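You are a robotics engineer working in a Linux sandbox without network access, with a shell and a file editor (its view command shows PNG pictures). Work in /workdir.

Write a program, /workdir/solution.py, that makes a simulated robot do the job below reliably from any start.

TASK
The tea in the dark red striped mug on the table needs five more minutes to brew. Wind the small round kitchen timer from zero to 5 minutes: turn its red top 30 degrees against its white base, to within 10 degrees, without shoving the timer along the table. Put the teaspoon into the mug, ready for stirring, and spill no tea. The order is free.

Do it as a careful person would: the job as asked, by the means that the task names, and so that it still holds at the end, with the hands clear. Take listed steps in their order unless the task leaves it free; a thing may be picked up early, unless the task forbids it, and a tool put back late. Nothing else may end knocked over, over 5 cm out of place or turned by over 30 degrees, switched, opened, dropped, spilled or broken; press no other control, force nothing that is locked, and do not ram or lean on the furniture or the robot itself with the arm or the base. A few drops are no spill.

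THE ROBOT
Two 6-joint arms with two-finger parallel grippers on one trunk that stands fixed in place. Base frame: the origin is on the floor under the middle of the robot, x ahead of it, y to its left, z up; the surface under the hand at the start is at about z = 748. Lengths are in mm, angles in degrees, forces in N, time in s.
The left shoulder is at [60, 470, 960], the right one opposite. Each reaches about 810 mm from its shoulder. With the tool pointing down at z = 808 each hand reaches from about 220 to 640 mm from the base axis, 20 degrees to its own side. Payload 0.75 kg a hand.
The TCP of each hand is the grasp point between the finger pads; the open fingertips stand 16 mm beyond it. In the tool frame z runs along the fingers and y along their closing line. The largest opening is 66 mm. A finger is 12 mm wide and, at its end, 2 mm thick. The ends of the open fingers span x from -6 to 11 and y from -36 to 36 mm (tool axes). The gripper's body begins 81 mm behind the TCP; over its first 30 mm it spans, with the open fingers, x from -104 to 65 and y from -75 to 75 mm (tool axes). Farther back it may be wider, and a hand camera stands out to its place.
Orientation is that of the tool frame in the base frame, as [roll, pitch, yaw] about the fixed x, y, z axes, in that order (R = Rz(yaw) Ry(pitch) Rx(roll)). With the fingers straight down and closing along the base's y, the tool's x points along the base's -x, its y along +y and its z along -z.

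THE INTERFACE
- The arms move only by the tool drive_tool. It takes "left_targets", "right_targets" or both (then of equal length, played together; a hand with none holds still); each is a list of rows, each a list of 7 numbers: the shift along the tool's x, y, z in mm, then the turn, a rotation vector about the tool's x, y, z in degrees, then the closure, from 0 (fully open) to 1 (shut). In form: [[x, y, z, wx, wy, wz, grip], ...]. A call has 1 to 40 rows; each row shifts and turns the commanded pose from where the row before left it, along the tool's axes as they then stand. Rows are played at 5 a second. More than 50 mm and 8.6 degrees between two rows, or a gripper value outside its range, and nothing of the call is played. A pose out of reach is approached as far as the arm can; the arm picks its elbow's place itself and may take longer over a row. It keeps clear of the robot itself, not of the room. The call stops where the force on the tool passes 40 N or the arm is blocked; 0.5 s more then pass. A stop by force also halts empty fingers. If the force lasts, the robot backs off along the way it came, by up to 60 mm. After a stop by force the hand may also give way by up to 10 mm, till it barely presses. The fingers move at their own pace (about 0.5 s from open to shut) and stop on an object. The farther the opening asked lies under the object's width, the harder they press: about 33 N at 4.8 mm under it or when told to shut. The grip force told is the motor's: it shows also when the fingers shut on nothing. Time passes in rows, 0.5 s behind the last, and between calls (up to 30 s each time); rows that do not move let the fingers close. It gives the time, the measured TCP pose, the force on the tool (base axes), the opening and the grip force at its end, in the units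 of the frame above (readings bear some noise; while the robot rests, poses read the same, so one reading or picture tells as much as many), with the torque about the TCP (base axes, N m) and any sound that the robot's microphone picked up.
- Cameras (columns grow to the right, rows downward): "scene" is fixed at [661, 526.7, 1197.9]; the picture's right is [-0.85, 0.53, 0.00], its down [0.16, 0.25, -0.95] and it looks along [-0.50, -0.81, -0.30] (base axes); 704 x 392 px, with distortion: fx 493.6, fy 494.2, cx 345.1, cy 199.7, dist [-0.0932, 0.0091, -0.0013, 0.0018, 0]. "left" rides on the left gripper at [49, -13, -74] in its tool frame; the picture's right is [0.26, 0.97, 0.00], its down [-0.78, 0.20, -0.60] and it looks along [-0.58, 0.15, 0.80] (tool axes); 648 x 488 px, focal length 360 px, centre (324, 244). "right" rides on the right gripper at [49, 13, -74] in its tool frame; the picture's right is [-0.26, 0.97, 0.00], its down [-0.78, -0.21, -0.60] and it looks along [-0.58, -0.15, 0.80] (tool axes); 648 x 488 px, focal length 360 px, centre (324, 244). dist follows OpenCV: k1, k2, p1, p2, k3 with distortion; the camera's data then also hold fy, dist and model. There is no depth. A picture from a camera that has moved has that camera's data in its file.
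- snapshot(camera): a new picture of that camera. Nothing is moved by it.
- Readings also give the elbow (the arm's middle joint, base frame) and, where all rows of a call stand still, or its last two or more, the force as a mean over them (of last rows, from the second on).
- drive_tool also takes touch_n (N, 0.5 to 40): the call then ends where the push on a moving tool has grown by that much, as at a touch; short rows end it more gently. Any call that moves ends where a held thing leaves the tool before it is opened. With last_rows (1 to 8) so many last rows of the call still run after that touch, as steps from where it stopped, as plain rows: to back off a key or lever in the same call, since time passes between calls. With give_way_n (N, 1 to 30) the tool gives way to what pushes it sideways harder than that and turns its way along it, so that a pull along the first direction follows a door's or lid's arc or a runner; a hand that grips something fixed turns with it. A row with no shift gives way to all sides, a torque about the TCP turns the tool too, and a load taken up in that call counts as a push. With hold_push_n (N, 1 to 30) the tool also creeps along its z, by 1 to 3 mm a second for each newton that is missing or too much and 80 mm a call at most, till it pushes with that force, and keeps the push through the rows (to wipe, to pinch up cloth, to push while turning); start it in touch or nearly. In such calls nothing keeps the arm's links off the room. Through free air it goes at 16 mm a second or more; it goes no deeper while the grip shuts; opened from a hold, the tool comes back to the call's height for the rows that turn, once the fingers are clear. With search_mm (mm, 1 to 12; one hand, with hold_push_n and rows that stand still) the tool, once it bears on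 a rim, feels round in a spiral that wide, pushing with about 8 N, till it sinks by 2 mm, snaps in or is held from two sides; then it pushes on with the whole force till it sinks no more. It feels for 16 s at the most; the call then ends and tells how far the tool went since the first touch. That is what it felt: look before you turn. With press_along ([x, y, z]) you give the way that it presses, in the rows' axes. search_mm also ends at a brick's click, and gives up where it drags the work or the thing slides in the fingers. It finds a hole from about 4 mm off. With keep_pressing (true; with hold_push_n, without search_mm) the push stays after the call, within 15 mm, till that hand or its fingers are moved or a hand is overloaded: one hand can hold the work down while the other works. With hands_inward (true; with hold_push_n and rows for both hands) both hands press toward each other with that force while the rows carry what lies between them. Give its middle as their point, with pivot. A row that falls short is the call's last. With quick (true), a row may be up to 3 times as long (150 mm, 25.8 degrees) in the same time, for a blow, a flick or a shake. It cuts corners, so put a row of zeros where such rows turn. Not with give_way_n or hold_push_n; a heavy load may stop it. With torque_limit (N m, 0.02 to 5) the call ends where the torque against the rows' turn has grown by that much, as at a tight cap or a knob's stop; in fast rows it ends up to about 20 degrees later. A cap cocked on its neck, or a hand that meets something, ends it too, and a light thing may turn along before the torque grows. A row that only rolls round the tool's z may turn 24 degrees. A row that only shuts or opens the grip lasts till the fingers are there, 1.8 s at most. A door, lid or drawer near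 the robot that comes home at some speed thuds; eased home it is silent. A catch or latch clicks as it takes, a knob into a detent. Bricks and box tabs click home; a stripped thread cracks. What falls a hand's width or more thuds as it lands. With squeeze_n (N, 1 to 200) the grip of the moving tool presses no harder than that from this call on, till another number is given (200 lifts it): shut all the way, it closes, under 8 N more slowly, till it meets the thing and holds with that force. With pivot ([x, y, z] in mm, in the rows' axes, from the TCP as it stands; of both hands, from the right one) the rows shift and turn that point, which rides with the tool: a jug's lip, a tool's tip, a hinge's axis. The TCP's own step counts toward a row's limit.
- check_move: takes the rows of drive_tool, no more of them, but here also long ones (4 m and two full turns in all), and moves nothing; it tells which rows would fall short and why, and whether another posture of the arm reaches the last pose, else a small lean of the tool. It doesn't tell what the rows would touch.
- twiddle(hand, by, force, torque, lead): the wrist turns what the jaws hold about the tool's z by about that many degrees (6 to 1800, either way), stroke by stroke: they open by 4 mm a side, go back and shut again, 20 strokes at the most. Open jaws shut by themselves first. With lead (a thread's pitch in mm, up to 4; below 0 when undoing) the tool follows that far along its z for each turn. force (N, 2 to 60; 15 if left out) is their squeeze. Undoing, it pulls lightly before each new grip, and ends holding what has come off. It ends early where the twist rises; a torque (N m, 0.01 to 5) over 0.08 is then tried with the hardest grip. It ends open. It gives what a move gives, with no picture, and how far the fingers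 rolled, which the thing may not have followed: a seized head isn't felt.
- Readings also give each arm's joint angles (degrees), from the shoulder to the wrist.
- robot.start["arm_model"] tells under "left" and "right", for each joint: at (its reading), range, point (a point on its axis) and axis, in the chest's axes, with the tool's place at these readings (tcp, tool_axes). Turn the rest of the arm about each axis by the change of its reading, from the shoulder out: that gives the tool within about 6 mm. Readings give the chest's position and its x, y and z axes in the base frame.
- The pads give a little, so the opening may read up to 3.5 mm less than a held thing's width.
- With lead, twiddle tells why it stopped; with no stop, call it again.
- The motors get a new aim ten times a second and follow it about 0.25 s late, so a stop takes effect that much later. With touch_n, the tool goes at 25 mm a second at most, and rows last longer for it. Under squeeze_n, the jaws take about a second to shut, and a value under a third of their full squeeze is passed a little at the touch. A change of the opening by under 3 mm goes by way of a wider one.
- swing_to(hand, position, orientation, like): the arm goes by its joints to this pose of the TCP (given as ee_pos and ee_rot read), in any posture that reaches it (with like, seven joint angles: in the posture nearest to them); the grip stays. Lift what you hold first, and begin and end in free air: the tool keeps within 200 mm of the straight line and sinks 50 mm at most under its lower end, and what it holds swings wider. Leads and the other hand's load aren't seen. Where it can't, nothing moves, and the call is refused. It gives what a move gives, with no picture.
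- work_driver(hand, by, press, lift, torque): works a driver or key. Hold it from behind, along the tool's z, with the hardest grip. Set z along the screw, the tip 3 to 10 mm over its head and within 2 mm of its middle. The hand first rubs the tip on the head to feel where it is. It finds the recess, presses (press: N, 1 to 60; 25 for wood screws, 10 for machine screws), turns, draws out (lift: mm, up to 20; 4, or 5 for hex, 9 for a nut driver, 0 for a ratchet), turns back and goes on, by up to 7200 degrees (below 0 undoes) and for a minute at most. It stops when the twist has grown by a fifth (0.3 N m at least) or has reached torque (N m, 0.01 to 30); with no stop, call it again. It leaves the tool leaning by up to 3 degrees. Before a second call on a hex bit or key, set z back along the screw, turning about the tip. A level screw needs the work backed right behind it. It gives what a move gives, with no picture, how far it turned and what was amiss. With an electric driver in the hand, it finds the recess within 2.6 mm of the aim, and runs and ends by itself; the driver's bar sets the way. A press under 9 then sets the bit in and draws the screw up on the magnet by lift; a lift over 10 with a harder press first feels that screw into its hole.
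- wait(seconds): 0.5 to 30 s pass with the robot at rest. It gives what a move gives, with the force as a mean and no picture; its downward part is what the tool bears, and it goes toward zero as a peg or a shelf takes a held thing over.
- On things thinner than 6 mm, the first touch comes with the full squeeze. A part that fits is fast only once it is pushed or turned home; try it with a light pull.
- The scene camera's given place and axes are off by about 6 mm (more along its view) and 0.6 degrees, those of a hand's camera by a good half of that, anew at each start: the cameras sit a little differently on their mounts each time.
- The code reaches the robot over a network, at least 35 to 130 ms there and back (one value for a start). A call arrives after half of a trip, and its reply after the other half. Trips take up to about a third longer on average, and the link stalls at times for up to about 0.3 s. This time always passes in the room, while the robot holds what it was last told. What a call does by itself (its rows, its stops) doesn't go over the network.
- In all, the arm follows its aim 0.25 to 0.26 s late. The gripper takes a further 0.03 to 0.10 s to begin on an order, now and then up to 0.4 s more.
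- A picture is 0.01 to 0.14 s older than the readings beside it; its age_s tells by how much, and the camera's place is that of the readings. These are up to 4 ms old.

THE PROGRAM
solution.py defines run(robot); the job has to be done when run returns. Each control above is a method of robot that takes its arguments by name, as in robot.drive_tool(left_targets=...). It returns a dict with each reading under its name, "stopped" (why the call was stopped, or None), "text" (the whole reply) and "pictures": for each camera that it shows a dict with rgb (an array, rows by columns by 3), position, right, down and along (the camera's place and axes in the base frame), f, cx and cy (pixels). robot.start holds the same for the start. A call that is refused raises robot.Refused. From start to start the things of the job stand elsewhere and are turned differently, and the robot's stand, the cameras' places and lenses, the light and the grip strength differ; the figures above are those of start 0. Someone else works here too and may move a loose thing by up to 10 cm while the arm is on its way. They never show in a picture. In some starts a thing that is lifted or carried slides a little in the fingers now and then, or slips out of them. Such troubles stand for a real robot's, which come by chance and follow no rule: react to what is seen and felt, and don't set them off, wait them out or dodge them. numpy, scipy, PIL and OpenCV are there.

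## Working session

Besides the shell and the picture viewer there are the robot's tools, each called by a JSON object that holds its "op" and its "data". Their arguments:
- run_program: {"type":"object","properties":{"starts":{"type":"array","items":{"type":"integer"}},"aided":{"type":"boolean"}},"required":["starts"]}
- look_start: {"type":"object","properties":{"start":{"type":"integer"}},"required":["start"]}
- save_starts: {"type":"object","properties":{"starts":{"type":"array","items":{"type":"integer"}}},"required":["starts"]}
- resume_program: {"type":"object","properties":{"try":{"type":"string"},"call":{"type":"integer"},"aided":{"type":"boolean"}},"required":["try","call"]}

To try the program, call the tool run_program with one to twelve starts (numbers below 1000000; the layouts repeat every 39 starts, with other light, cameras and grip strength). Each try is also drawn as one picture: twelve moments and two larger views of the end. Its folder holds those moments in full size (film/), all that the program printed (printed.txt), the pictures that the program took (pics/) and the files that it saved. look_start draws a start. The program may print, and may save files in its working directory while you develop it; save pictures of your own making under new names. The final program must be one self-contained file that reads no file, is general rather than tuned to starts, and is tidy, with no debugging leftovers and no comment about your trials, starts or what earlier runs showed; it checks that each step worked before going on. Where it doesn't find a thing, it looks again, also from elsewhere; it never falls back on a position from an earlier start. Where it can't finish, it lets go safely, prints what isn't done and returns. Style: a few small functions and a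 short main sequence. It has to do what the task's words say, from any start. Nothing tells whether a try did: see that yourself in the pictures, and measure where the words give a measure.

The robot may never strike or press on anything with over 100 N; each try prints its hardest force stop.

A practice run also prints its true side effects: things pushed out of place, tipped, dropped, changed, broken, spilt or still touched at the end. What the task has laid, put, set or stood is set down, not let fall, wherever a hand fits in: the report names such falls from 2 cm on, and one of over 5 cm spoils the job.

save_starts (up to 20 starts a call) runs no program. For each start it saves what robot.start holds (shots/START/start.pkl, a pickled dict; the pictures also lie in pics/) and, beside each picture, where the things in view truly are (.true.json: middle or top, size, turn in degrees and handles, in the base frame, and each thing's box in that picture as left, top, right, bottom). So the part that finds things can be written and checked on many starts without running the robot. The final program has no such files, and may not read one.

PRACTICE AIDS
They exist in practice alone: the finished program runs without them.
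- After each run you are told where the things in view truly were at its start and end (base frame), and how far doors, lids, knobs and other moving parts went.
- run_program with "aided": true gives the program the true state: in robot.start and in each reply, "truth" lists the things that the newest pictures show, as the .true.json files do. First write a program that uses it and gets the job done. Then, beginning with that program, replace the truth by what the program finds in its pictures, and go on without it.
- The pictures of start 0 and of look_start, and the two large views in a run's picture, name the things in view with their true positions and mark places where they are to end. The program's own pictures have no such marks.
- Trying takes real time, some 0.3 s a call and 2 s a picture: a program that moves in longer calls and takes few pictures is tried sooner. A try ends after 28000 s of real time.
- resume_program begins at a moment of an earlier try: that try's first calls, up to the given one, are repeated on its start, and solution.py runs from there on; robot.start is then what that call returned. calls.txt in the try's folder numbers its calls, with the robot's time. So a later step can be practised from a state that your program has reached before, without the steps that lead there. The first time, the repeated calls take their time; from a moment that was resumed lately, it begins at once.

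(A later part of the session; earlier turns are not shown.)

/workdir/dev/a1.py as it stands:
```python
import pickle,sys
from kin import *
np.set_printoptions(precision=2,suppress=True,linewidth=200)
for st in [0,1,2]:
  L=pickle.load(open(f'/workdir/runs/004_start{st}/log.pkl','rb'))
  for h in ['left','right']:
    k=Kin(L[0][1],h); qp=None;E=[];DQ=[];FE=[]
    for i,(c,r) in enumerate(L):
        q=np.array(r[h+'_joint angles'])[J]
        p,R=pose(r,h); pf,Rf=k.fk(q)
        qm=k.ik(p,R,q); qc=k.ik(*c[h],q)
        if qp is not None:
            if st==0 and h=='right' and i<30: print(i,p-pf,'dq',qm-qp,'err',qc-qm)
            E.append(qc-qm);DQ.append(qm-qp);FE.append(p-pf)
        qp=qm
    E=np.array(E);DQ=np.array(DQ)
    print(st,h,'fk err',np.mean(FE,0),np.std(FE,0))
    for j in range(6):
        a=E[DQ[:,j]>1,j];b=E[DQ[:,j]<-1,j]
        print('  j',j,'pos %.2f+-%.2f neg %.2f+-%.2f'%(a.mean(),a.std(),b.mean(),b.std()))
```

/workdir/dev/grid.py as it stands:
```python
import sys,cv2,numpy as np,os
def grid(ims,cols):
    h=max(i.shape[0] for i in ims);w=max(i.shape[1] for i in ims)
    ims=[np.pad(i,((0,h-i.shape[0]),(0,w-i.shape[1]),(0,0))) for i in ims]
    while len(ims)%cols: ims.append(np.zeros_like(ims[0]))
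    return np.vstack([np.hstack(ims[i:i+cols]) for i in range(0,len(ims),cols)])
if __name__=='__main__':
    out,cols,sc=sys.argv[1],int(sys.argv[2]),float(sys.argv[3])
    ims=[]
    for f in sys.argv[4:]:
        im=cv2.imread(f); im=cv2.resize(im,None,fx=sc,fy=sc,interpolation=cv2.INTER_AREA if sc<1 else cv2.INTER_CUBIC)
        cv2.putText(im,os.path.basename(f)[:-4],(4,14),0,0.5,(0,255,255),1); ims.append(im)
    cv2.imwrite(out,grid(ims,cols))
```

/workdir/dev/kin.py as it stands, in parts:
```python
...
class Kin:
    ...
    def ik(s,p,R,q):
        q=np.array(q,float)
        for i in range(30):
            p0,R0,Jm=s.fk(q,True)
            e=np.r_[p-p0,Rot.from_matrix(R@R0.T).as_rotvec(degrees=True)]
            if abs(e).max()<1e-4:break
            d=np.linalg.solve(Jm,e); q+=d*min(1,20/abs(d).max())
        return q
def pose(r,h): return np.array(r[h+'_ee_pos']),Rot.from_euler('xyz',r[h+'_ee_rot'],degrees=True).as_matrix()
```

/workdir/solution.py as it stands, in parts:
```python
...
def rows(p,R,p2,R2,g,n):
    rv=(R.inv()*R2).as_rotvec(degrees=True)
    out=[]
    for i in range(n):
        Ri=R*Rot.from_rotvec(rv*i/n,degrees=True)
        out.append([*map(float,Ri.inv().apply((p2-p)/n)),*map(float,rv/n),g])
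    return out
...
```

```bash
cd /workdir/dev; sed -i 's/003_start/004_start/' a1.py; python3 a1.py
```

```text
0 left fk err [-0.08 -0.09  0.04] [0.17 0.25 0.24]
  j 0 pos 0.76+-0.23 neg 0.54+-0.17
  j 1 pos 0.58+-0.18 neg -1.25+-0.55
  j 2 pos 0.16+-0.28 neg -0.74+-0.24
  j 3 pos -0.88+-0.22 neg -1.27+-0.23
  j 4 pos 0.34+-0.22 neg -0.27+-0.27
  j 5 pos 1.26+-0.26 neg 0.76+-0.24
1 [-0.08 -0.18 -0.15] dq [ 0.03 -0.    0.    0.   -0.    0.03] err [-0.03  0.   -0.   -0.    0.   -0.03]
2 [ 0.18 -0.48  0.38] dq [ -8.71  22.54  15.16  13.51 -38.9   11.03] err [ 0.09  0.53  0.25  0.25 -0.49  0.73]
3 [-0.01 -0.02  0.01] dq [  8.81  -0.01   9.26 -18.57   0.13 -15.55] err [ 0.27 -0.41  0.65 -0.36 -0.26 -0.08]
4 [0.08 0.06 0.2 ] dq [-9.7   0.52 -3.62 10.51 -7.33  1.74] err [-0.22  0.5  -0.2   0.13 -0.58  0.12]
5 [-0.3  -0.2   0.26] dq [ -0.18  -6.55   8.24   1.93  -7.94 -16.65] err [-0.22 -1.42  0.25 -0.05 -0.28 -0.31]
6 [-0.12  0.02 -0.06] dq [ 2.7  -8.03  9.16 -5.95 -1.54 34.07] err [ 0.01 -1.36  0.3   0.07  0.11  0.12]
7 [-0.07  0.18 -0.18] dq [ 0.02 -0.07  0.09 -0.   -0.02  0.02] err [-0.01 -1.29  0.21  0.07  0.13  0.1 ]
8 [-0.07 -0.25 -0.28] dq [ 15.13  13.91 -19.71  -7.77  21.98 -25.45] err [ 0.13  0.63 -0.48  0.26  0.19 -0.34]
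9 [-0.17 -0.36 -0.1 ] dq [-17.16   6.96 -17.28   6.39   3.32 -12.37] err [-0.3   0.39 -0.53  0.24  0.18 -0.43]
10 [ 0.16  0.02 -0.3 ] dq [  0.41  13.14  -9.44  11.63   3.81 -10.49] err [ 0.13  0.38 -0.37  0.09  0.56 -0.05]
11 [-0.13 -0.49  0.09] dq [  5.45  -9.39  13.99 -10.97 -12.45   8.64] err [ 0.15 -2.14  0.78 -0.27 -0.54  0.4 ]
12 [-0.02  0.49  0.4 ] dq [ -2.5    0.07 -12.14  -2.9   24.78  40.86] err [-0.13  0.02 -0.14  0.09  0.09  0.25]
13 [-0.16 -0.46  0.15] dq [ -3.77  -0.29  14.65  -1.57 -21.6  -26.3 ] err [-0.25 -1.69  0.34  0.04 -0.3  -0.63]
14 [0.16 0.02 0.41] dq [-0.1  -0.06  0.08  0.08 -0.06 -0.12] err [-0.15 -1.63  0.26 -0.04 -0.24 -0.5 ]
15 [ 0.31 -0.17  0.17] dq [-3.4   0.23 -9.8   9.94  9.47 14.08] err [-0.15  0.42 -0.27  0.29  0.09  0.09]
16 [-0.08  0.    0.32] dq [ 14.17 -25.26  46.44  -6.15 -32.25 -11.93] err [ 0.07 -1.36  0.61  0.14 -0.33 -0.44]
17 [-0.06  0.17  0.05] dq [  3.16  12.75 -30.5   -6.99  20.64  -2.77] err [ 0.19  0.78 -0.89 -0.18  0.61 -0.2 ]
18 [-0.03 -0.18  0.09] dq [-14.94  14.02 -19.32  20.6   13.39 -13.7 ] err [-0.07  0.51 -0.44  0.22  0.51 -0.11]
19 [-0.06  0.46  0.12] dq [ 13.99 -16.22  28.12 -17.14 -22.83  28.47] err [ 0.11 -1.55  0.33 -0.16 -0.17  0.3 ]
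20 [0.28 0.07 0.25] dq [-10.09  19.69 -29.43   0.17  22.53   5.31] err [-0.06  0.56 -0.56 -0.01  0.48  0.28]
21 [-0.23 -0.3  -0.58] dq [ 0.02  0.01 -0.04 -0.06 -0.03  0.13] err [-0.08  0.55 -0.52  0.05  0.51  0.15]
22 [-0.33 -0.18  0.23] dq [  6.62 -28.89  50.44   0.43 -38.91  -1.88] err [ 0.2  -1.12  0.19 -0.01 -0.07  0.26]
23 [-0.14 -0.    0.28] dq [-5.28 -6.26 -6.36  5.56 21.71  2.94] err [-0.03 -1.07 -0.64  0.04  0.56  0.51]
24 [ 0.   -0.3   0.33] dq [  4.34   7.68  -0.17   5.01 -10.11 -39.1 ] err [ 0.01  0.72 -0.42  0.28  0.31 -0.46]
25 [-0.14  0.26  0.55] dq [ -2.14  14.   -17.72  -2.06  -0.03  31.46] err [-0.25  0.76 -0.7  -0.05  0.18  0.3 ]
26 [-0.36 -0.34  0.2 ] dq [ -0.63   6.52 -22.05  -4.26  30.57   7.4 ] err [-0.09  0.56 -0.57  0.05  0.46  0.03]
27 [-0.14 -0.05 -0.1 ] dq [ -2.29   2.72   5.23   6.02 -10.74 -41.77] err [-0.04  0.4   0.52 -0.05 -0.02 -0.24]
28 [-0.21  0.16 -0.05] dq [-0.08  0.18 -0.04  0.11  0.07 -0.2 ] err [ 0.04  0.21  0.56 -0.16 -0.09 -0.04]
29 [-0.13  0.09  0.2 ] dq [-3.74 -8.41  5.13 -4.13 -6.57  7.63] err [-0.13 -1.68  0.09 -0.28  0.03  0.34]
0 right fk err [-0.07 -0.07  0.1 ] [0.19 0.27 0.23]
  j 0 pos 0.11+-0.09 neg -0.13+-0.13
  j 1 pos 0.62+-0.15 neg -1.40+-0.30
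  j 2 pos 0.26+-0.25 neg -0.60+-0.25
  j 3 pos 0.14+-0.14 neg 0.02+-0.20
  j 4 pos 0.54+-0.27 neg 0.02+-0.30
  j 5 pos 0.13+-0.24 neg -0.32+-0.36
1 left fk err [-0.09 -0.07 -0.25] [0.2  0.23 0.29]
  j 0 pos 0.82+-0.19 neg 0.54+-0.21
  j 1 pos 0.56+-0.23 neg -1.18+-0.37
  j 2 pos 0.17+-0.33 neg -0.83+-0.35
  j 3 pos -0.84+-0.19 neg -1.21+-0.21
  j 4 pos 0.27+-0.29 neg -0.31+-0.34
  j 5 pos 1.25+-0.21 neg 0.70+-0.25
1 right fk err [-0.14 -0.   -0.23] [0.23 0.23 0.25]
  j 0 pos 0.18+-0.14 neg -0.12+-0.10
  j 1 pos 0.54+-0.20 neg -1.30+-0.31
  j 2 pos 0.21+-0.25 neg -0.53+-0.29
  j 3 pos 0.09+-0.18 neg -0.14+-0.19
  j 4 pos 0.40+-0.36 neg 0.05+-0.29
  j 5 pos 0.04+-0.22 neg -0.26+-0.28
2 left fk err [ 0.24  0.13 -0.06] [0.21 0.25 0.29]
  j 0 pos 0.84+-0.18 neg 0.57+-0.23
  j 1 pos 0.55+-0.20 neg -0.95+-0.52
  j 2 pos -0.04+-0.38 neg -1.07+-0.23
  j 3 pos -1.03+-0.21 neg -1.38+-0.22
  j 4 pos 0.46+-0.20 neg -0.10+-0.40
  j 5 pos 1.19+-0.23 neg 0.82+-0.27
2 right fk err [ 0.16  0.21 -0.04] [0.23 0.24 0.29]
  j 0 pos 0.12+-0.14 neg -0.16+-0.14
  j 1 pos 0.46+-0.17 neg -1.32+-0.27
  j 2 pos 0.41+-0.31 neg -0.52+-0.24
  j 3 pos 0.28+-0.18 neg 0.03+-0.24
  j 4 pos 0.41+-0.20 neg -0.04+-0.34
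  j 5 pos 0.03+-0.34 neg -0.38+-0.29
```

```bash
cd /workdir/dev; python3 - <<'E'
import pickle
from kin import *
np.set_printoptions(precision=2,suppress=True,linewidth=200)
L=pickle.load(open(f'/workdir/runs/004_start1/log.pkl','rb'))
base=set(L[1][1].keys());h='left';k=Kin(L[0][1],h);qp=k.at
for i,(c,r) in enumerate(L[1:],1):
    x={kk:r[kk] for kk in r if kk not in base and 'allow' not in kk}
    q=np.array(r[h+'_joint angles'])[J]
    if x or i<14: print(i,x,q,k.ik(*c[h],q)-q,k.ik(*pose(r,h),q)-q)
E
```

```text
1 {} [ 62.9  36.3  33.3   0.  111.3  62.7] [ 0.04 -0.21  0.3   0.13 -0.26  0.04] [ 0.04 -0.14  0.17 -0.01 -0.16  0.09]
2 {} [ -0.8   6.9 102.2  14.   77.1  15.9] [ 0.68 -0.01 -0.9  -1.01  0.46  1.22] [-0.02  0.08 -0.05 -0.02 -0.03  0.01]
3 {} [ 4.4 13.5 80.9  9.8 93.6  6.8] [ 0.85  0.33 -0.28 -1.11 -0.18  0.4 ] [-0.01  0.01  0.07 -0.05 -0.11  0.05]
4 {} [ 9.7  5.9 89.3 -8.9 93.1 17.3] [ 0.9  -1.27 -0.2  -1.14  0.4   0.84] [-0.01 -0.07  0.08 -0.03 -0.1   0.03]
5 {} [ -5.8  -0.8  97.5   4.1  87.  -14.7] [ 0.79 -1.54  0.27 -1.03 -0.13  0.5 ] [ 0.08 -0.02  0.12 -0.01 -0.02 -0.01]
6 {} [ -6.4  -7.5 107.4   4.4  91.3 -28.7] [ 1.16 -1.29  0.35 -1.    0.15  1.04] [ 0.01 -0.02  0.07  0.03 -0.01  0.06]
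7 {} [ -6.4  -7.6 107.5   4.4  91.4 -28.7] [ 1.16 -1.19  0.25 -1.    0.05  1.04] [ 0.02 -0.02  0.17  0.03 -0.21  0.05]
8 {} [  9.6  -6.3 114.4  -2.   67.   19. ] [ 1.07  0.79  0.25 -1.36 -0.24  1.45] [ 0.02  0.07  0.08  0.03 -0.08 -0.02]
9 {} [ -6.   -2.9 105.5   3.1  80.2  17.8] [ 0.33  0.55 -1.02 -0.95  0.35  0.85] [ 0.05 -0.01  0.   -0.04 -0.05 -0.03]
10 {} [  5.6  -9.4 111.  -11.1  72.6  20. ] [ 1.16 -0.81 -0.18 -1.53  0.36  1.26] [ 0.01  0.03  0.08  0.01 -0.09  0.04]
11 {} [ -1.  -13.5 111.7  -6.5  81.1 -13.5] [ 0.86 -1.25  0.02 -1.2   0.64  0.93] [ 0.03  0.01  0.08 -0.01 -0.01  0.12]
12 {} [ -7.9 -11.8 113.2   9.7  86.6 -33.8] [ 0.64  0.77 -0.28 -0.89  0.3   1.04] [ 0.04 -0.02  0.02 -0.03 -0.02  0.08]
13 {} [  4.6 -11.7 108.3   0.2  78.6  -8.2] [ 1.21  0.01 -0.85 -1.66 -0.11  1.26] [ 0.05 -0.03  0.08 -0.   -0.14 -0.01]
```

```bash
cd /workdir/dev; python3 - <<'E'
import pickle,json
from kin import *
np.set_printoptions(precision=1,suppress=True,linewidth=200)
def proj(c,P):
    v=np.array(P)-c['position']; return np.array([v@c['right'],v@c['down']])/(v@c['along'])*c['f']+[c['cx'],c['cy']]
for i in range(20):
    s=pickle.load(open(f'../shots/{i}/start.pkl','rb'))
    for h in ['left','right']:
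        c=s['pictures'][h];o=f'{i} {h[0]} f{c["f"]} '
        p,R=pose(s,h)
        if i<3: print(R.T@(c['position']-p),np.round(R.T@np.array([c['right'],c['down'],c['along']]).T,3).T.tolist())
        for t in json.load(open(f'../shots/{i}/pics/000_{h}.true.json'))['things']:
            b=t.get('box')
            if b and b[0]>0 and b[1]>0 and b[2]<648 and b[3]<488 and t['name'] in('dial','satsuma','teaspoon','lid','kitchen scale tare button'):
                u=np.array([b[0]+b[2],b[1]+b[3]])/2
                o+=f"{t['name'][-4:]} {u.astype(int)} d{u-proj(c,t['centre'])} "
        print(o)
E
```

```text
[ 49.  -13.3 -73.7] [[0.256, 0.967, -0.001], [-0.775, 0.205, -0.597], [-0.577, 0.154, 0.802]]
0 l f359.5 dial [296  89] d[-18.2  -0.8] poon [ 86 149] d[-42.8 -37.5] 
[ 47.8  13.6 -73.8] [[-0.255, 0.967, 0.0], [-0.776, -0.205, -0.597], [-0.577, -0.153, 0.802]]
0 r f359.5 poon [406 161] d[-32.3  11.4] 
[ 48.5 -13.4 -73.8] [[0.256, 0.967, -0.001], [-0.776, 0.205, -0.596], [-0.576, 0.153, 0.803]]
1 l f359.5 dial [311  84] d[-14.7  -0.5] poon [ 91 134] d[-25.  -51.3] 
[ 48.6  14.2 -73.6] [[-0.257, 0.966, -0.001], [-0.776, -0.207, -0.596], [-0.576, -0.152, 0.803]]
1 r f359.5 poon [424 161] d[6.4 0.3] 
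[ 48.  -13.3 -74.1] [[0.257, 0.966, 0.001], [-0.775, 0.207, -0.597], [-0.577, 0.153, 0.802]]
2 l f359.5 dial [250 212] d[ -0.3 -14.3] 
[ 49.1  13.7 -73.8] [[-0.255, 0.967, -0.0], [-0.775, -0.205, -0.597], [-0.578, -0.152, 0.802]]
2 r f359.5 poon [286  85] d[ 3.2 19.2] suma [347 324] d[-2.5 19.6] 
3 l f359.5 dial [277 281] d[ 7.3 10.7] lid [602 239] d[ 15.9 -13.8] 
3 r f359.5 
4 l f359.5 dial [356 158] d[-1.6 -1.3] 
4 r f359.5 poon [385 106] d[  9.2 -48.5] 
5 l f359.5 dial [346 144] d[ 0.9 17.1] 
5 r f359.5 dial [597  75] d[-27.6   8.9] poon [367 103] d[-17.   -6.3] tton [403 265] d[-21.4  -2.4] 
6 l f359.5 dial [325 115] d[19.6  2.3] poon [167 248] d[36.  34.6] 
6 r f359.5 poon [492 123] d[ -1.8 -62.5] 
7 l f359.5 dial [378 166] d[-14.7   2.1] 
7 r f359.5 
8 l f359.5 dial [255 268] d[-16.   -6.1] 
8 r f359.5 suma [420 279] d[-21.5   5.7] 
9 l f359.5 
9 r f359.5 
10 l f359.5 
10 r f359.5 poon [337  99] d[27.2 -4. ] tton [393 337] d[17.3  4.4] 
11 l f359.5 dial [248 166] d[ 3.2 -7.4] 
11 r f359.5 
12 l f359.5 dial [315 257] d[0.8 5.2] 
12 r f359.5 poon [442 195] d[-2.5 -2.2] 
13 l f359.5 
13 r f359.5 dial [506 150] d[-47.    0.1] 
14 l f359.5 
14 r f359.5 suma [413 310] d[25.5 -5.3] 
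15 l f359.5 dial [375 110] d[  9.4 -11.3] 
15 r f359.5 poon [340 121] d[13.1 -2.8] tton [407 293] d[2.7 3.3] 
16 l f359.5 dial [298 167] d[3.5 0.1] 
16 r f359.5 tton [453 227] d[-42.5   9.5] 
17 l f359.5 dial [301 125] d[-13.3  -8.9] 
17 r f359.5 poon [264 104] d[ 17.7 -30.3] tton [398 321] d[  0.8 -12.2] 
18 l f359.5 dial [346 275] d[0.4 3.3] poon [ 53 109] d[ -6.2 -46.9] 
18 r f359.5 poon [367 177] d[ 10.2 -16.2] 
19 l f359.5 dial [362 155] d[ 2.6 -0.1] 
19 r f359.5 
```

```bash
cd /workdir; cat > dev/arm0.py <<'E'
import numpy as np, pickle, time
from scipy.spatial.transform import Rotation as Rot
np.set_printoptions(precision=2,suppress=True,linewidth=200)
JOINTS=[0,1,3,4,5,6]
SLACK=np.array([0.11,0.8,0.38,0.1,0.18,0.18])
DOWN=np.diag([-1.,1,-1])
LOG=[]
def turn(v): return Rot.from_rotvec(v,degrees=True).as_matrix()
def rotvec(R): return Rot.from_matrix(R).as_rotvec(degrees=True)
class Arm:
    def __init__(s,robot,side):
        s.robot,s.side=robot,side
        m=robot.start['arm_model'][side]; c=np.array(robot.start['chest position'])
        s.at=np.array(m['at'])[JOINTS]; s.axis=np.array(m['axis'])[JOINTS]; s.pt=np.array(m['point'])[JOINTS]+c
        s.tcp=np.array(m['tcp'])+c; s.R0=Rot.from_matrix(np.array(m['tool_axes']).T).as_matrix(); s.rng=np.array(m['range'])[JOINTS]
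        s.lead=np.zeros(6); s.grip=0.
        s.read(robot.start)
    def read(s,r):
        s.last=r
        s.p=np.array(r[s.side+'_ee_pos']); s.R=Rot.from_euler('xyz',r[s.side+'_ee_rot'],degrees=True).as_matrix()
        s.q=s.ik(s.p,s.R,np.array(r[s.side+'_joint angles'])[JOINTS]); s.width=r[s.side+'_width']; s.force=np.array(r[s.side+'_wrist_force'])
    def fk(s,q):
        R=np.eye(3);t=np.zeros(3);A=[];P=[]
        for a,p,r in zip(s.axis,s.pt,turn(s.axis*(q-s.at)[:,None])):
            A.append(R@a);P.append(R@p+t)
            t=t+R@(p-r@p);R=R@r
        p=R@s.tcp+t;A=np.array(A)
        return p,R@s.R0,np.vstack([np.radians(np.cross(A,p-np.array(P)).T),A.T])
    def ik(s,p,R,q):
        for i in range(30):
            p0,R0,Jm=s.fk(q)
            e=np.r_[p-p0,rotvec(R@R0.T)]
            if abs(e).max()<1e-2:return q
            d=np.linalg.solve(Jm,e); q=q+d*min(1,20/abs(d).max())
        return None
    def drive(s,rows,**kw):
        r=s.robot.drive_tool(**{s.side+'_targets':[[float(x) for x in row] for row in rows]},**kw)
        s.read(r)
        x=[k for k in r if 'reach' in k or 'sound' in k or 'hear' in k]
        if r['stopped'] or x: print('   !!',r['stopped'],{k:r[k] for k in x})
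        return r
    def move(s,p,R,step=25,ang=7,hold=1,**kw):
        rv=rotvec(R@s.R.T)
        n=int(max(1,np.ceil(np.linalg.norm(p-s.p)/step),np.ceil(np.linalg.norm(rv)/ang)))
        q=s.q; a=s.fk(q+s.lead); rows=[]
        for f in np.arange(1,n+1)/n:
            q2=s.ik(s.p+f*(p-s.p),turn(f*rv)@s.R,q)
            s.lead=np.where(abs(q2-q)>0.06/n,SLACK*np.sign(q2-q),s.lead); q=q2
            b=s.fk(q+s.lead)
            rows.append([*(a[1].T@(b[0]-a[0])),*rotvec(a[1].T@b[1]),s.grip]); a=b
        return s.drive(rows+[[0]*6+[s.grip]]*hold,**kw)
    def snap(s,tag='',cam=None):
        r=s.robot.snapshot(camera=cam or s.side)
        LOG.append(dict(tag=tag,side=s.side,q=s.q,p=s.p,R=s.R,lead=s.lead,width=s.width,pic={k:v for k,v in r['pictures'][cam or s.side].items()},truth=r.get('truth')))
        return r
def truth(r): return {t['name']:t for t in r['truth']}
E
cat dev/arm0.py > solution.py; cat >> solution.py <<'E'
def run(robot):
    T=truth(robot.start)
    rng=np.random.default_rng(1)
    L,Rr=Arm(robot,'left'),Arm(robot,'right')
    L.move(np.array([330,330,1080.]),DOWN)
    for a,mid in [(Rr,[430,-200,960]),(L,[430,0,960])]:
        i=0
        while i<22:
            p=mid+rng.uniform(-1,1,3)*[90,90,50]
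            R=turn([0,0,rng.uniform(-70,70)*(i>5)])@turn(rng.uniform(-1,1,3)*[15,25,0]*(i>5))@DOWN
            q=a.ik(p,R,a.q)
            if q is None or (q<a.rng[:,0]+20).any() or (q>a.rng[:,1]-10).any(): continue
            i+=1
            o=''
            for k in range(4):
                a.move(p,R,hold=1 if k==0 else 0); o+=f' {a.p-p}'
            print(a.side,o,rotvec(a.R@R.T))
            a.snap()
        a.move(np.array([330,-400 if a is Rr else 50,1080.]),DOWN)
    pickle.dump((robot.start,LOG),open('log.pkl','wb'))
E
```

```text
(no output)
```

{"op": "run_program", "data": {"starts": [0,5,16], "aided": true}}

```text
start 0: the program ran to its end; ended at 220 s after 223 calls; force stops 0; side effects: none; picture: runs/005_start0/film.png
truly, at the start (base frame, mm): dial middle [319.0, 13.0, 796.0], turned to 0.0 degrees (shut 0.0, open 355.0); teaspoon middle [487.0, -168.0, 752.0], turned -154.0 degrees; red mug middle [428.0, -288.0, 796.0], turned -15.0 degrees; lid middle [350.0, 263.0, 941.0], turned -90.0 degrees; kitchen timer middle [319.0, 13.0, 765.0], turned 115.0 degrees; orange juice bottle middle [350.0, 263.0, 847.0], turned -90.0 degrees
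truly, at the end (base frame, mm): dial middle [319.0, 13.0, 796.0], turned to 0.0 degrees (shut 0.0, open 355.0); teaspoon middle [487.0, -168.0, 752.0], turned -154.0 degrees; red mug middle [428.0, -288.0, 796.0], turned -15.0 degrees; lid middle [350.0, 263.0, 941.0], turned -90.0 degrees; kitchen timer middle [319.0, 13.0, 765.0], turned 115.0 degrees; orange juice bottle middle [350.0, 263.0, 847.0], turned -90.0 degrees; bread bin lid middle [685.0, 200.0, 864.0], turned to -0.0 degrees (shut 0.0, open 78.0)
truly, parts that move: dial turns from 0 (shut) to 355 (open) degrees: 0 at the start, 0 to 0 on the way, 0 at the end; bread bin lid turns from 0 (shut) to 78 (open) degrees: -0 at the start, -0 to -0 on the way, -0 at the end; kitchen scale tare button slides from 0 (shut) to 2 (open) mm: -0 at the start, -0 to -0 on the way, -0 at the end
]
right  [-0.68  0.59 -0.8 ] [-0.18  0.19 -2.  ] [ 0.42 -1.61 -2.5 ] [-0.28  0.59 -2.4 ] [0.   0.09 0.05]
right  [1.9  0.05 4.72] [ 0.1  -0.75  1.72] [-1.1   0.65 -0.08] [-0.1  -0.25 -1.98] [-0.22 -0.04  0.15]
left  [ 3.08  0.12 -1.53] [ 1.18  0.02 -3.33] [-0.72 -0.88 -4.33] [-0.22  0.62 -0.53] [ 0.  -0.1  0.1]
left  [ 0.73 -0.8   9.52] [ 0.33 -0.6   0.02] [-0.47 -1.2   0.12] [-0.87  0.3  -2.68] [ 0.1  0.3 -0.1]
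left  [ 0.76  3.18 -4.7 ] [ 0.56  0.08 -0.9 ] [ 0.36 -1.12  2.  ] [-0.64 -0.32  1.  ] [-0.1 -0.1 -0.1]
left  [-0.12  1.36  3.54] [-0.52 -1.04  0.34] [-0.22 -0.74  0.44] [ 0.58  0.46 -2.56] [ 0.3 -0.1 -0.1]
left  [-1.52  0.37 -5.93] [-0.92 -0.63 -0.73] [ 1.18 -0.73  5.77] [-0.52 -0.23  0.07] [-0.1 -0.1 -0.3]
left  [2.3  0.56 2.57] [ 1.4  -0.14 -1.03] [-1.7   1.46 -6.13] [-0.   -0.84  1.37] [ 0.1 -0.4 -0.1]
left  [-0.34 -0.07 -0.64] [ 0.56  0.73 -0.24] [ 0.06 -0.27  0.46] [-1.34  0.13 -0.74] [ 0.02  0.13 -0.25]
left  [0.04 0.94 7.71] [ 0.34 -0.36 -3.49] [-0.06  0.04 -9.29] [-0.16 -0.16  1.81] [-0.08 -0.08 -0.29]
left  [ 0.67 -0.94  7.46] [ 0.37 -0.54  3.26] [-0.93  0.76 -0.84] [ 0.37 -0.14 -1.44] [-0.14  0.2  -0.09]
left  [1.07 1.28 1.48] [ 0.17 -0.52 -0.02] [ -1.43  -0.32 -10.62] [ 1.27 -0.02  0.18] [-0.06  0.04  0.08]
left  [-0.81 -0.58  1.78] [0.39 0.72 7.28] [-0.11  0.92  0.18] [-0.21  0.32 -1.02] [-0.1  -0.13 -0.38]
left  [ 0.84 -2.62 -0.1 ] [ -1.86   1.78 -12.9 ] [0.94 0.18 0.7 ] [0.04 0.08 1.  ] [-0.17 -0.07 -0.  ]
left  [-0.92  0.16  0.6 ] [-0.22 -0.34  3.6 ] [ 0.68 -0.54  5.7 ] [ 0.08  0.46 -0.1 ] [-0.21  0.07 -0.24]
left  [ 0.23 -0.29 -8.57] [-0.77 -0.19  0.13] [0.63 1.51 3.13] [-0.07  0.21  4.13] [-0.18 -0.33 -0.1 ]
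left  [ 0.12 -2.31  0.69] [-0.58  1.49 -9.51] [-1.28  0.19 -1.51] [ 0.22 -0.11  1.49] [-0.19  0.1   0.1 ]
left  [ 2.65 -1.   10.11] [ 0.25 -0.2  -0.09] [-0.25  0.7  -1.99] [ 0.15 -0.4  -0.39] [-0.03 -0.03  0.41]
left  [-1.81  0.38 -6.7 ] [ 1.29 -1.22 -0.8 ] [ 1.09 -0.02  0.5 ] [-1.31  0.38 -0.  ] [ 0.06  0.14 -0.04]
left  [0.03 0.32 9.43] [-0.37  1.42 -0.47] [ 0.73 -1.18 -0.87] [-0.47  0.42  0.53] [ 0.33 -0.01  0.06]
left  [-0.39  1.08 -5.13] [ 0.01  0.08 -0.43] [ 0.01 -2.22  1.57] [-0.69  1.38 -1.53] [ 0.28  0.29 -0.18]
left  [ 0.78 -0.38  6.98] [-0.42 -0.78 -0.02] [  0.18   1.42 -12.82] [0.48 0.52 2.98] [-0.32 -0.32 -0.03]
left  [ 1.87 -1.66  9.09] [-1.03  0.64 -5.51] [ 0.07 -0.36  2.79] [-0.73 -0.16 -5.91] [0.41 0.23 0.12]
left  [-0.13 -0.38  4.06] [-0.23  0.62  4.16] [0.37 0.02 0.46] [-0.63  0.12 -6.44] [ 0.54  0.31 -0.36]

start 5: the program ran to its end; ended at 226 s after 223 calls; force stops 0; side effects: none; picture: runs/005_start5/film.png
truly, at the start (base frame, mm): dial middle [394.0, 98.0, 796.0], turned to 0.0 degrees (shut 0.0, open 355.0); teaspoon middle [388.0, -147.0, 752.0], turned -9.0 degrees; red mug middle [519.0, -191.0, 796.0], turned -84.0 degrees; kitchen timer middle [394.0, 98.0, 765.0], turned -102.0 degrees; orange juice bottle middle [300.0, 376.0, 847.0], turned -90.0 degrees; bread bin lid middle [634.0, 250.0, 864.0], turned to -0.0 degrees (shut 0.0, open 78.0); kitchen scale tare button middle [644.0, -125.0, 767.0], slid to -0.0 (shut 0.0, open 2.0)
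truly, at the end (base frame, mm): dial middle [394.0, 98.0, 796.0], turned to 0.0 degrees (shut 0.0, open 355.0); teaspoon middle [388.0, -147.0, 752.0], turned -9.0 degrees; red mug middle [519.0, -191.0, 796.0], turned -84.0 degrees; kitchen timer middle [394.0, 98.0, 765.0], turned -102.0 degrees; lid middle [300.0, 376.0, 941.0], turned -90.0 degrees; orange juice bottle middle [300.0, 376.0, 847.0], turned -90.0 degrees; bread bin lid middle [634.0, 250.0, 864.0], turned to -0.0 degrees (shut 0.0, open 78.0)
truly, parts that move: dial turns from 0 (shut) to 355 (open) degrees: 0 at the start, 0 to 0 on the way, 0 at the end; bread bin lid turns from 0 (shut) to 78 (open) degrees: -0 at the start, -0 to -0 on the way, -0 at the end; kitchen scale tare button slides from 0 (shut) to 2 (open) mm: -0 at the start, -0 to -0 on the way, -0 at the end
2  0.38 -0.18] [-0.16  0.11  0.34]
right  [-0.98 -1.61 -2.2 ] [ 0.22 -0.01 -0.3 ] [0.52 0.29 0.3 ] [ 0.62  0.09 -0.  ] [-0.08 -0.09  0.12]
right  [-0.5  -0.05 -0.38] [-1.2  -0.05 -1.38] [2.   1.65 1.82] [-1.3  -1.75 -2.78] [-0.29  0.4   0.01]
left  [ 0.58  1.32 -1.93] [ 0.38 -1.88  2.57] [-1.62 -0.38 -4.13] [ 0.58  0.62 -0.03] [ 0.2  0.2 -0.1]
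left  [ 2.13 -0.3   1.52] [-1.27 -0.   -2.28] [-0.17 -0.   -2.28] [ 1.43  0.3  -0.18] [ 0.  -0.1  0.3]
left  [-2.64  2.78 -0.6 ] [ 0.26 -0.82  4.5 ] [ 0.16 -1.62  1.6 ] [ 0.06  0.48 -1.3 ] [ 0.1 -0.1  0.1]
left  [ 0.78 -0.74  1.04] [-0.72 -0.94 -7.26] [ 0.48  0.46 -2.56] [0.78 0.56 2.44] [-0.3 -0.2  0.4]
left  [1.08 0.77 0.57] [ 0.08  0.47 -0.23] [-0.52  0.07  0.77] [-0.42 -0.63  5.57] [-0.2 -0.2 -0.1]
left  [-1.3   0.66  0.07] [ 0.6  -1.54 -0.13] [ 1.2  -0.74  0.57] [-0.9   1.76 -7.83] [0.7 0.7 0.1]
left  [-0.14  0.23  3.46] [-0.24  0.43  3.76] [ 0.96 -1.07  1.66] [-0.94  1.73 -1.94] [0.34 0.11 0.08]
left  [-1.16 -3.46 -2.99] [  0.64   0.74 -10.49] [0.64 1.14 0.81] [-1.06 -0.16 -0.29] [-0.01  0.13 -0.22]
left  [0.97 0.06 9.56] [-0.33 -0.44  2.16] [-0.53 -0.44 -1.74] [-0.73 -0.04 -1.54] [ 0.14  0.16 -0.13]
left  [0.97 0.98 1.28] [-0.03 -0.62  0.88] [-0.33 -1.02 -0.12] [ 0.07  0.48 -4.72] [0.35 0.32 0.08]
left  [ 1.39  0.42 -1.92] [0.29 0.12 1.08] [-0.01 -0.38 -0.72] [-0.31  0.62 -1.22] [ 0.48 -0.09  0.13]
left  [-0.76 -1.82  8.  ] [ 0.74 -0.42 -1.8 ] [ 0.44 -0.12  0.4 ] [ 0.24  0.38 -1.7 ] [ 0.31  0.13 -0.14]
left  [-0.52  0.56 -2.8 ] [-0.52  0.26  0.2 ] [ 0.18 -0.24  3.5 ] [-0.42  0.26 -2.3 ] [-0.13 -0.2   0.06]
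left  [ 0.53 -0.39 -0.37] [0.73 0.31 0.03] [-0.17  0.01  1.33] [0.93 0.31 3.43] [-0.18 -0.33  0.3 ]
left  [-2.28 -2.81  0.29] [-1.08  1.19 -6.61] [-0.18  0.99 -0.61] [ 0.92 -0.81 -0.01] [-0.28  0.14 -0.03]
left  [1.55 0.   6.71] [ 0.05  0.7  -2.29] [0.25 0.1  2.91] [-0.25  0.2  -3.89] [ 0.3   0.13 -0.19]
left  [-0.51 -0.92 -3.8 ] [-0.61 -0.32 -1.3 ] [0.39 0.18 3.1 ] [0.69 1.38 5.3 ] [-0.23 -0.5   0.4 ]
left  [-0.37 -1.28 -1.37] [-0.37  0.92  5.63] [ -0.57   0.32 -10.47] [0.83 0.22 8.53] [-0.28 -0.6  -0.09]
left  [-1.79 -0.12 -6.93] [-0.09 -0.12 -0.63] [0.61 0.28 0.27] [0.61 0.38 0.27] [ 0.03 -0.08 -0.04]
left  [-0.92 -1.58  4.08] [-0.32  0.32 -3.82] [ 0.08 -1.18  5.18] [-0.02 -0.08 -1.72] [0.21 0.05 0.22]
left  [2.27 1.44 1.29] [ 0.67 -0.26 -0.91] [ 0.27 -0.16 -3.31] [-0.23 -0.16 -4.51] [ 0.23  0.36 -0.14]
left  [-1.73 -0.48  8.56] [-1.03 -0.18  2.06] [-0.63  0.62 -1.34] [ 1.17 -1.48 -1.54] [0.13 0.12 0.01]

start 16: the program ran to its end; ended at 232 s after 223 calls; force stops 0; side effects: none; picture: runs/005_start16/film.png
truly, at the start (base frame, mm): dial middle [444.0, 26.0, 796.0], turned to 0.0 degrees (shut 0.0, open 355.0); teaspoon middle [390.0, -104.0, 752.0], turned -137.0 degrees; red mug middle [490.0, -290.0, 796.0], turned 133.0 degrees; kitchen timer middle [444.0, 26.0, 765.0], turned -113.0 degrees; lid middle [300.0, 340.0, 941.0], turned -90.0 degrees; bread bin lid middle [635.0, 200.0, 864.0], turned to -0.0 degrees (shut 0.0, open 78.0); orange juice bottle middle [300.0, 340.0, 847.0], turned -90.0 degrees; kitchen scale tare button middle [644.0, -175.0, 767.0], slid to -0.0 (shut 0.0, open 2.0)
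truly, at the end (base frame, mm): dial middle [444.0, 26.0, 796.0], turned to 0.0 degrees (shut 0.0, open 355.0); teaspoon middle [390.0, -104.0, 752.0], turned -137.0 degrees; red mug middle [490.0, -290.0, 796.0], turned 133.0 degrees; lid middle [300.0, 340.0, 941.0], turned -90.0 degrees; kitchen timer middle [444.0, 26.0, 765.0], turned -113.0 degrees; orange juice bottle middle [300.0, 340.0, 847.0], turned -90.0 degrees; bread bin lid middle [635.0, 200.0, 864.0], turned to -0.0 degrees (shut 0.0, open 78.0)
truly, parts that move: dial turns from 0 (shut) to 355 (open) degrees: 0 at the start, 0 to 0 on the way, 0 at the end; bread bin lid turns from 0 (shut) to 78 (open) degrees: -0 at the start, -0 to -0 on the way, -0 at the end; kitchen scale tare button slides from 0 (shut) to 2 (open) mm: -0 at the start, -0 to -0 on the way, -0 at the end
 -0.12  0.17]
right  [ 0.72 -0.21 -0.8 ] [-0.48  0.99 -2.8 ] [-0.18  0.39 -0.9 ] [-0.08 -1.21 -0.4 ] [-0.22  0.08 -0.27]
right  [ 0.4  -0.45  4.12] [-0.5   0.05  0.42] [ 0.2   0.25 -0.08] [-0.4  -0.35  0.22] [-0.17  0.15  0.25]
left  [-1.12  1.02 -0.53] [ 0.38  0.02 -0.13] [ 2.08 -0.18  0.97] [ 1.08 -0.18 -1.73] [ 0.2 -0.3  0.1]
left  [-0.17  0.9  -0.28] [-0.57  0.4  -0.58] [ 0.83 -2.4   0.32] [-1.27  0.5  -4.38] [ 0.3  0.4 -0.1]
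left  [ 0.46 -0.32 -2.3 ] [-0.14  0.38 -0.5 ] [-0.14  0.28  0.8 ] [ 0.16 -1.02  0.9 ] [-0.5 -0.3  0.1]
left  [ 0.08 -0.94  5.04] [ 0.28 -0.34 -1.36] [-0.22  0.36  1.54] [ 1.68  0.66 -0.66] [-0.  -0.1  0. ]
left  [-1.22  1.37 -5.33] [ 0.08 -0.93 -0.23] [-0.22 -0.23 -0.03] [-0.02  0.27 -0.03] [0.1 0.  0.4]
left  [0.8  2.46 7.57] [0.3  0.06 0.27] [ 0.4  -0.54 -3.33] [-0.4  -0.74 -1.13] [0.4 0.1 0.4]
left  [-1.24 -0.57 -2.54] [ 0.86 -0.37  1.86] [-0.14  0.43 -1.04] [-0.64  0.43  0.76] [-0.02  0.04 -0.05]
left  [-0.06 -0.86  4.01] [  0.64   0.34 -11.39] [-0.16  1.24 -1.19] [ 0.74 -1.86  5.71] [-0.64 -0.79  0.15]
left  [-3.13  1.76  3.76] [-0.03 -0.44  1.66] [ 0.67 -0.24 -2.04] [ 0.67  1.26 -0.84] [ 0.18 -0.06  0.24]
left  [-2.33 -2.02  3.18] [ 0.17 -0.32 -1.42] [ 1.37  0.98 -2.32] [1.37 1.08 1.48] [0.05 0.14 0.2 ]
left  [ 0.29 -2.58 -2.32] [-0.71  1.32 -0.02] [-0.21  0.92  0.08] [-0.91  1.62  0.48] [0.08 0.22 0.12]
left  [ 1.14 -0.92  3.3 ] [ 0.64 -0.52  1.3 ] [ 0.44 -0.52  1.2 ] [ 0.64 -0.52  0.6 ] [-0.03 -0.07  0.07]
left  [-0.72 -0.74 -6.6 ] [-0.22 -1.14  2.8 ] [ 0.18 -0.14  2.1 ] [0.18 0.36 2.  ] [-0.22 -0.16  0.16]
left  [ 0.23  1.21 -6.87] [0.73 0.71 0.73] [-0.27  0.61  4.13] [ 0.33 -0.39  0.93] [-0.31 -0.26 -0.08]
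left  [-0.48 -1.31 -0.71] [-1.08  0.39 -9.31] [-0.28  1.29 -0.41] [ 0.32 -0.91  6.09] [-0.51 -0.42 -0.13]
left  [-0.35  0.3   2.41] [ 0.35 -0.2   1.11] [0.35 0.4  0.71] [-0.35  0.    0.71] [-0.13  0.39 -0.2 ]
left  [-1.01 -1.12 -9.1 ] [0.39 0.68 1.9 ] [1.39 0.08 1.1 ] [-0.61  0.08  1.8 ] [-0.3   0.16 -0.17]
left  [-1.17  0.72 -6.57] [-0.77 -0.48  9.13] [ 0.13 -1.08  6.03] [ 1.13  0.62 -6.07] [0.48 0.16 0.25]
left  [ 1.21  0.38 -4.03] [-0.19  0.78 -0.03] [-0.99  0.68 -0.13] [ 0.31 -0.82  2.87] [-0.23 -0.45 -0.19]
left  [ 0.78 -1.18 -0.02] [-0.32 -2.08 11.38] [ -1.22  -0.28 -11.42] [-0.32 -0.08 -5.92] [ 0.35  0.03 -0.15]
left  [0.67 3.94 5.79] [0.07 0.74 0.59] [ 0.87 -0.26 -0.11] [ 0.37 -0.16  0.79] [ 0.3  -0.17 -0.08]
left  [-0.43 -1.98  0.86] [-2.03  0.12 -6.04] [ 0.47  0.32 -3.94] [0.87 0.02 7.26] [-0.25 -0.22  0.08]
```

```bash
cd /workdir; cat dev/arm0.py > solution.py; cat >> solution.py <<'E'
def run(robot):
    L,Rr=Arm(robot,'left'),Arm(robot,'right')
    out=[]
    qc={}
    for a,p in [(Rr,[400,-250,930]),(L,[430,50,930])]:
        a.move(np.array(p)+[0,0,20.],DOWN)
        r=robot.swing_to(hand=a.side,position=p,orientation=[180,0,180]); a.read(r)
        qc[a.side]=a.ik(np.array(p),DOWN,a.q)
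        print([k for k in r if k not in robot.start],r['clock'],qc[a.side]-a.q)
    s=np.array([.05,.12,.08,.05,.05,.05])
    for d in [0]*3+[1]*45+[-1]*45+[1]*30+[0]*5+[-4]*15+[0]*5+[4]*15+[0]*5:
        kw={}
        for a in (L,Rr):
            A=a.fk(qc[a.side]); qc[a.side]=qc[a.side]+d*s; B=a.fk(qc[a.side])
            kw[a.side+'_targets']=[[*map(float,A[1].T@(B[0]-A[0])),*map(float,rotvec(A[1].T@B[1])),0]]
        r=robot.drive_tool(**kw); L.read(r); Rr.read(r)
        out.append([qc['left'],L.q,qc['right'],Rr.q,np.r_[L.force,r['left_torque']],np.r_[Rr.force,r['right_torque']]])
    pickle.dump((robot.start,np.array(out)),open('log.pkl','wb'))
E
cat > dev/plot.py <<'E'
import numpy as np,cv2
COL=[(200,0,0),(0,0,220),(0,150,0),(0,140,220),(150,0,150),(90,90,90)]
def plot(series,title='',w=400,h=260,dots=True):
    im=np.full((h,w,3),255,np.uint8)
    X=np.concatenate([s[0] for s in series]);Y=np.concatenate([s[1] for s in series])
    x0,x1,y0,y1=X.min(),X.max(),Y.min(),Y.max()
    for s,c in zip(series,COL*9):
        P=np.c_[40+(np.array(s[0])-x0)/(x1-x0+1e-9)*(w-50),h-20-(np.array(s[1])-y0)/(y1-y0+1e-9)*(h-40)].astype(np.int32)
        cv2.polylines(im,[P],False,c,1,cv2.LINE_AA)
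        if dots:
            for p in P: cv2.circle(im,tuple(map(int,p)),1,c,-1)
    for t,p in [(title,(50,12)),(f'{y1:.2f}',(0,22)),(f'{y0:.2f}',(0,h-22)),(f'{x0:.1f}',(35,h-5)),(f'{x1:.1f}',(w-45,h-5))]: cv2.putText(im,t,p,0,0.4,(0,0,0),1)
    return im
E
```

```text
(no output)
```

{"op": "run_program", "data": {"starts": [0], "aided": true}}

```text
start 0: the program ran to its end; ended at 139 s after 172 calls; force stops 0; side effects: none; picture: runs/006_start0/film.png
truly, at the start (base frame, mm): dial middle [319.0, 13.0, 796.0], turned to 0.0 degrees (shut 0.0, open 355.0); teaspoon middle [487.0, -168.0, 752.0], turned -154.0 degrees; red mug middle [428.0, -288.0, 796.0], turned -15.0 degrees; lid middle [350.0, 263.0, 941.0], turned -90.0 degrees; kitchen timer middle [319.0, 13.0, 765.0], turned 115.0 degrees; orange juice bottle middle [350.0, 263.0, 847.0], turned -90.0 degrees
truly, at the end (base frame, mm): dial middle [319.0, 13.0, 796.0], turned to 0.0 degrees (shut 0.0, open 355.0); teaspoon middle [487.0, -168.0, 752.0], turned -154.0 degrees; red mug middle [428.0, -288.0, 796.0], turned -15.0 degrees; kitchen timer middle [319.0, 13.0, 765.0], turned 115.0 degrees; orange juice bottle middle [350.0, 263.0, 847.0], turned -90.0 degrees; lid middle [350.0, 263.0, 941.0], turned -90.0 degrees; bread bin lid middle [685.0, 200.0, 864.0], turned to -0.0 degrees (shut 0.0, open 78.0); kitchen scale tare button middle [694.0, -175.0, 767.0], slid to -0.0 (shut 0.0, open 2.0); satsuma middle [722.0, -340.0, 783.0], turned -8.0 degrees; bread bin middle [751.0, 200.0, 840.0], turned -90.0 degrees; fruit bowl middle [770.0, -340.0, 772.0], turned 90.0 degrees; kitchen scale middle [780.0, -120.0, 757.0], turned -90.0 degrees; apple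 middle [794.0, -302.0, 788.0], turned 33.0 degrees
truly, parts that move: dial turns from 0 (shut) to 355 (open) degrees: 0 at the start, 0 to 0 on the way, 0 at the end; kitchen scale tare button slides from 0 (shut) to 2 (open) mm: -0 at the start, -0 to -0 on the way, -0 at the end; bread bin lid turns from 0 (shut) to 78 (open) degrees: -0 at the start, -0 to -0 on the way, -0 at the end
[] 3.6 [-0.05  0.03  0.06  0.   -0.45 -0.05]
[] 6.9 [ 0.11 -1.24 -0.51 -0.17  0.28 -0.08]
```

```bash
cd /workdir/dev; python3 - <<'E'
import pickle
from plot import *
from grid import grid
from kin import *
st,o=pickle.load(open('../runs/006_start0/log.pkl','rb'))
n=np.arange(len(o));ims=[]
for j in range(6): ims.append(plot([(n,o[:,0,j]-o[:,1,j]),(n,o[:,2,j]-o[:,3,j])],f'j{j} cmd-meas',w=440))
k=Kin(st,'left')
tau=np.array([ (lambda Jm: Jm[:3].T@r[4][:3]*180/np.pi/1000+Jm[3:].T@r[4][3:])(k.fk(r[1],True)[2]) for r in o])
for j in range(6):
    e=o[:,0,j]-o[:,1,j]; c=np.polyfit(e,tau[:,j],1); print(j,c,np.std(tau[:,j]-np.polyval(c,e))/abs(c[0]))
for j in [0,1,2]: ims.append(plot([(n,-tau[:,j])],f'j{j} left tau',w=440))
cv2.imwrite('g.png',grid(ims,3))
E
```

```text
0 [-1.50657487  0.02617595] 0.20339574985667386
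1 [-0.4711207  -0.27286306] 5.2207679576690325
2 [0.84076169 0.7840453 ] 4.8814387935818475
3 [-0.82580472  0.00413415] 0.16498520307171496
4 [-1.23843954  0.2989807 ] 2.7193297495611426
5 [-0.046993   -0.00622985] 0.6816694949177519
```

View /workdir/dev/g.png

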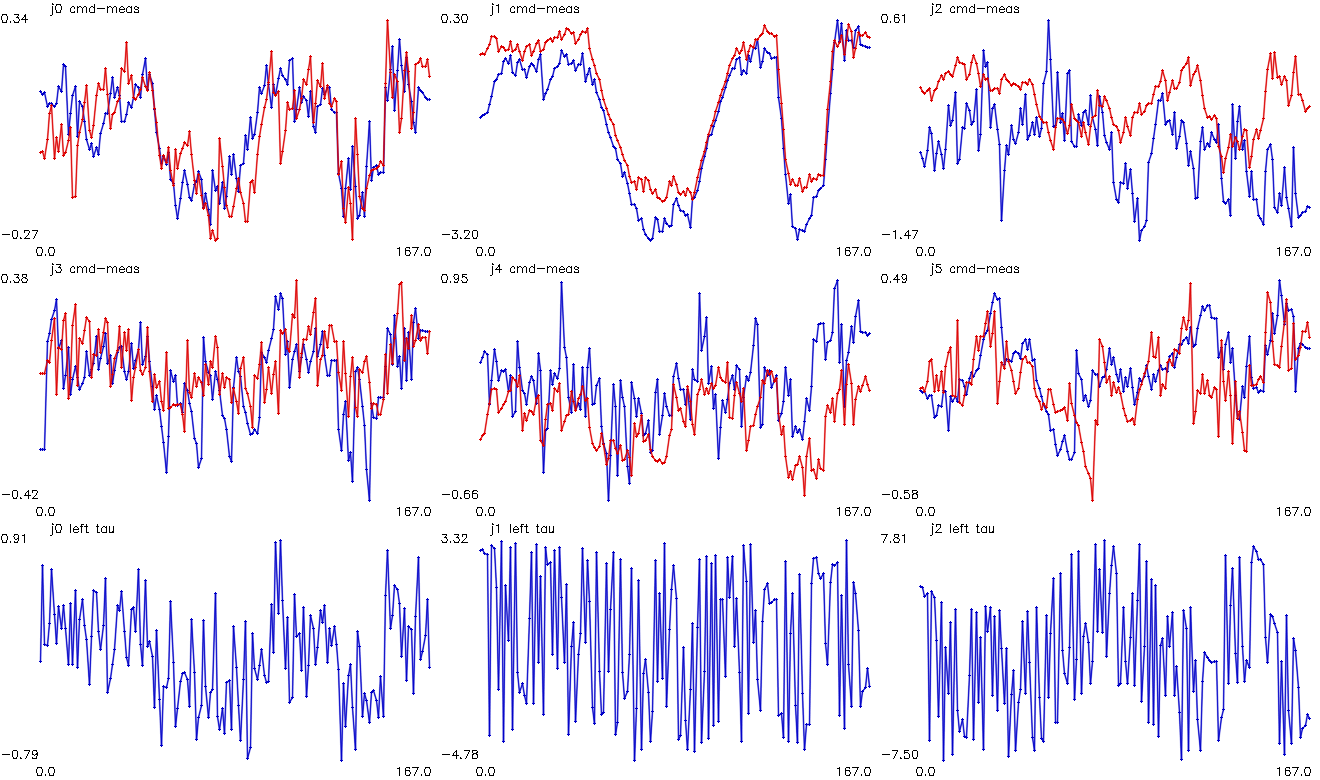

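```bash
cd /workdir; P=runs/005_start5/pics; python3 dev/grid.py dev/g.png 4 0.55 $(ls $P/*_right.png | sed -n '2,23p' | awk 'NR%2==1') $(ls $P/*_left.png | sed -n '10p')
```

```text
(no output)
```

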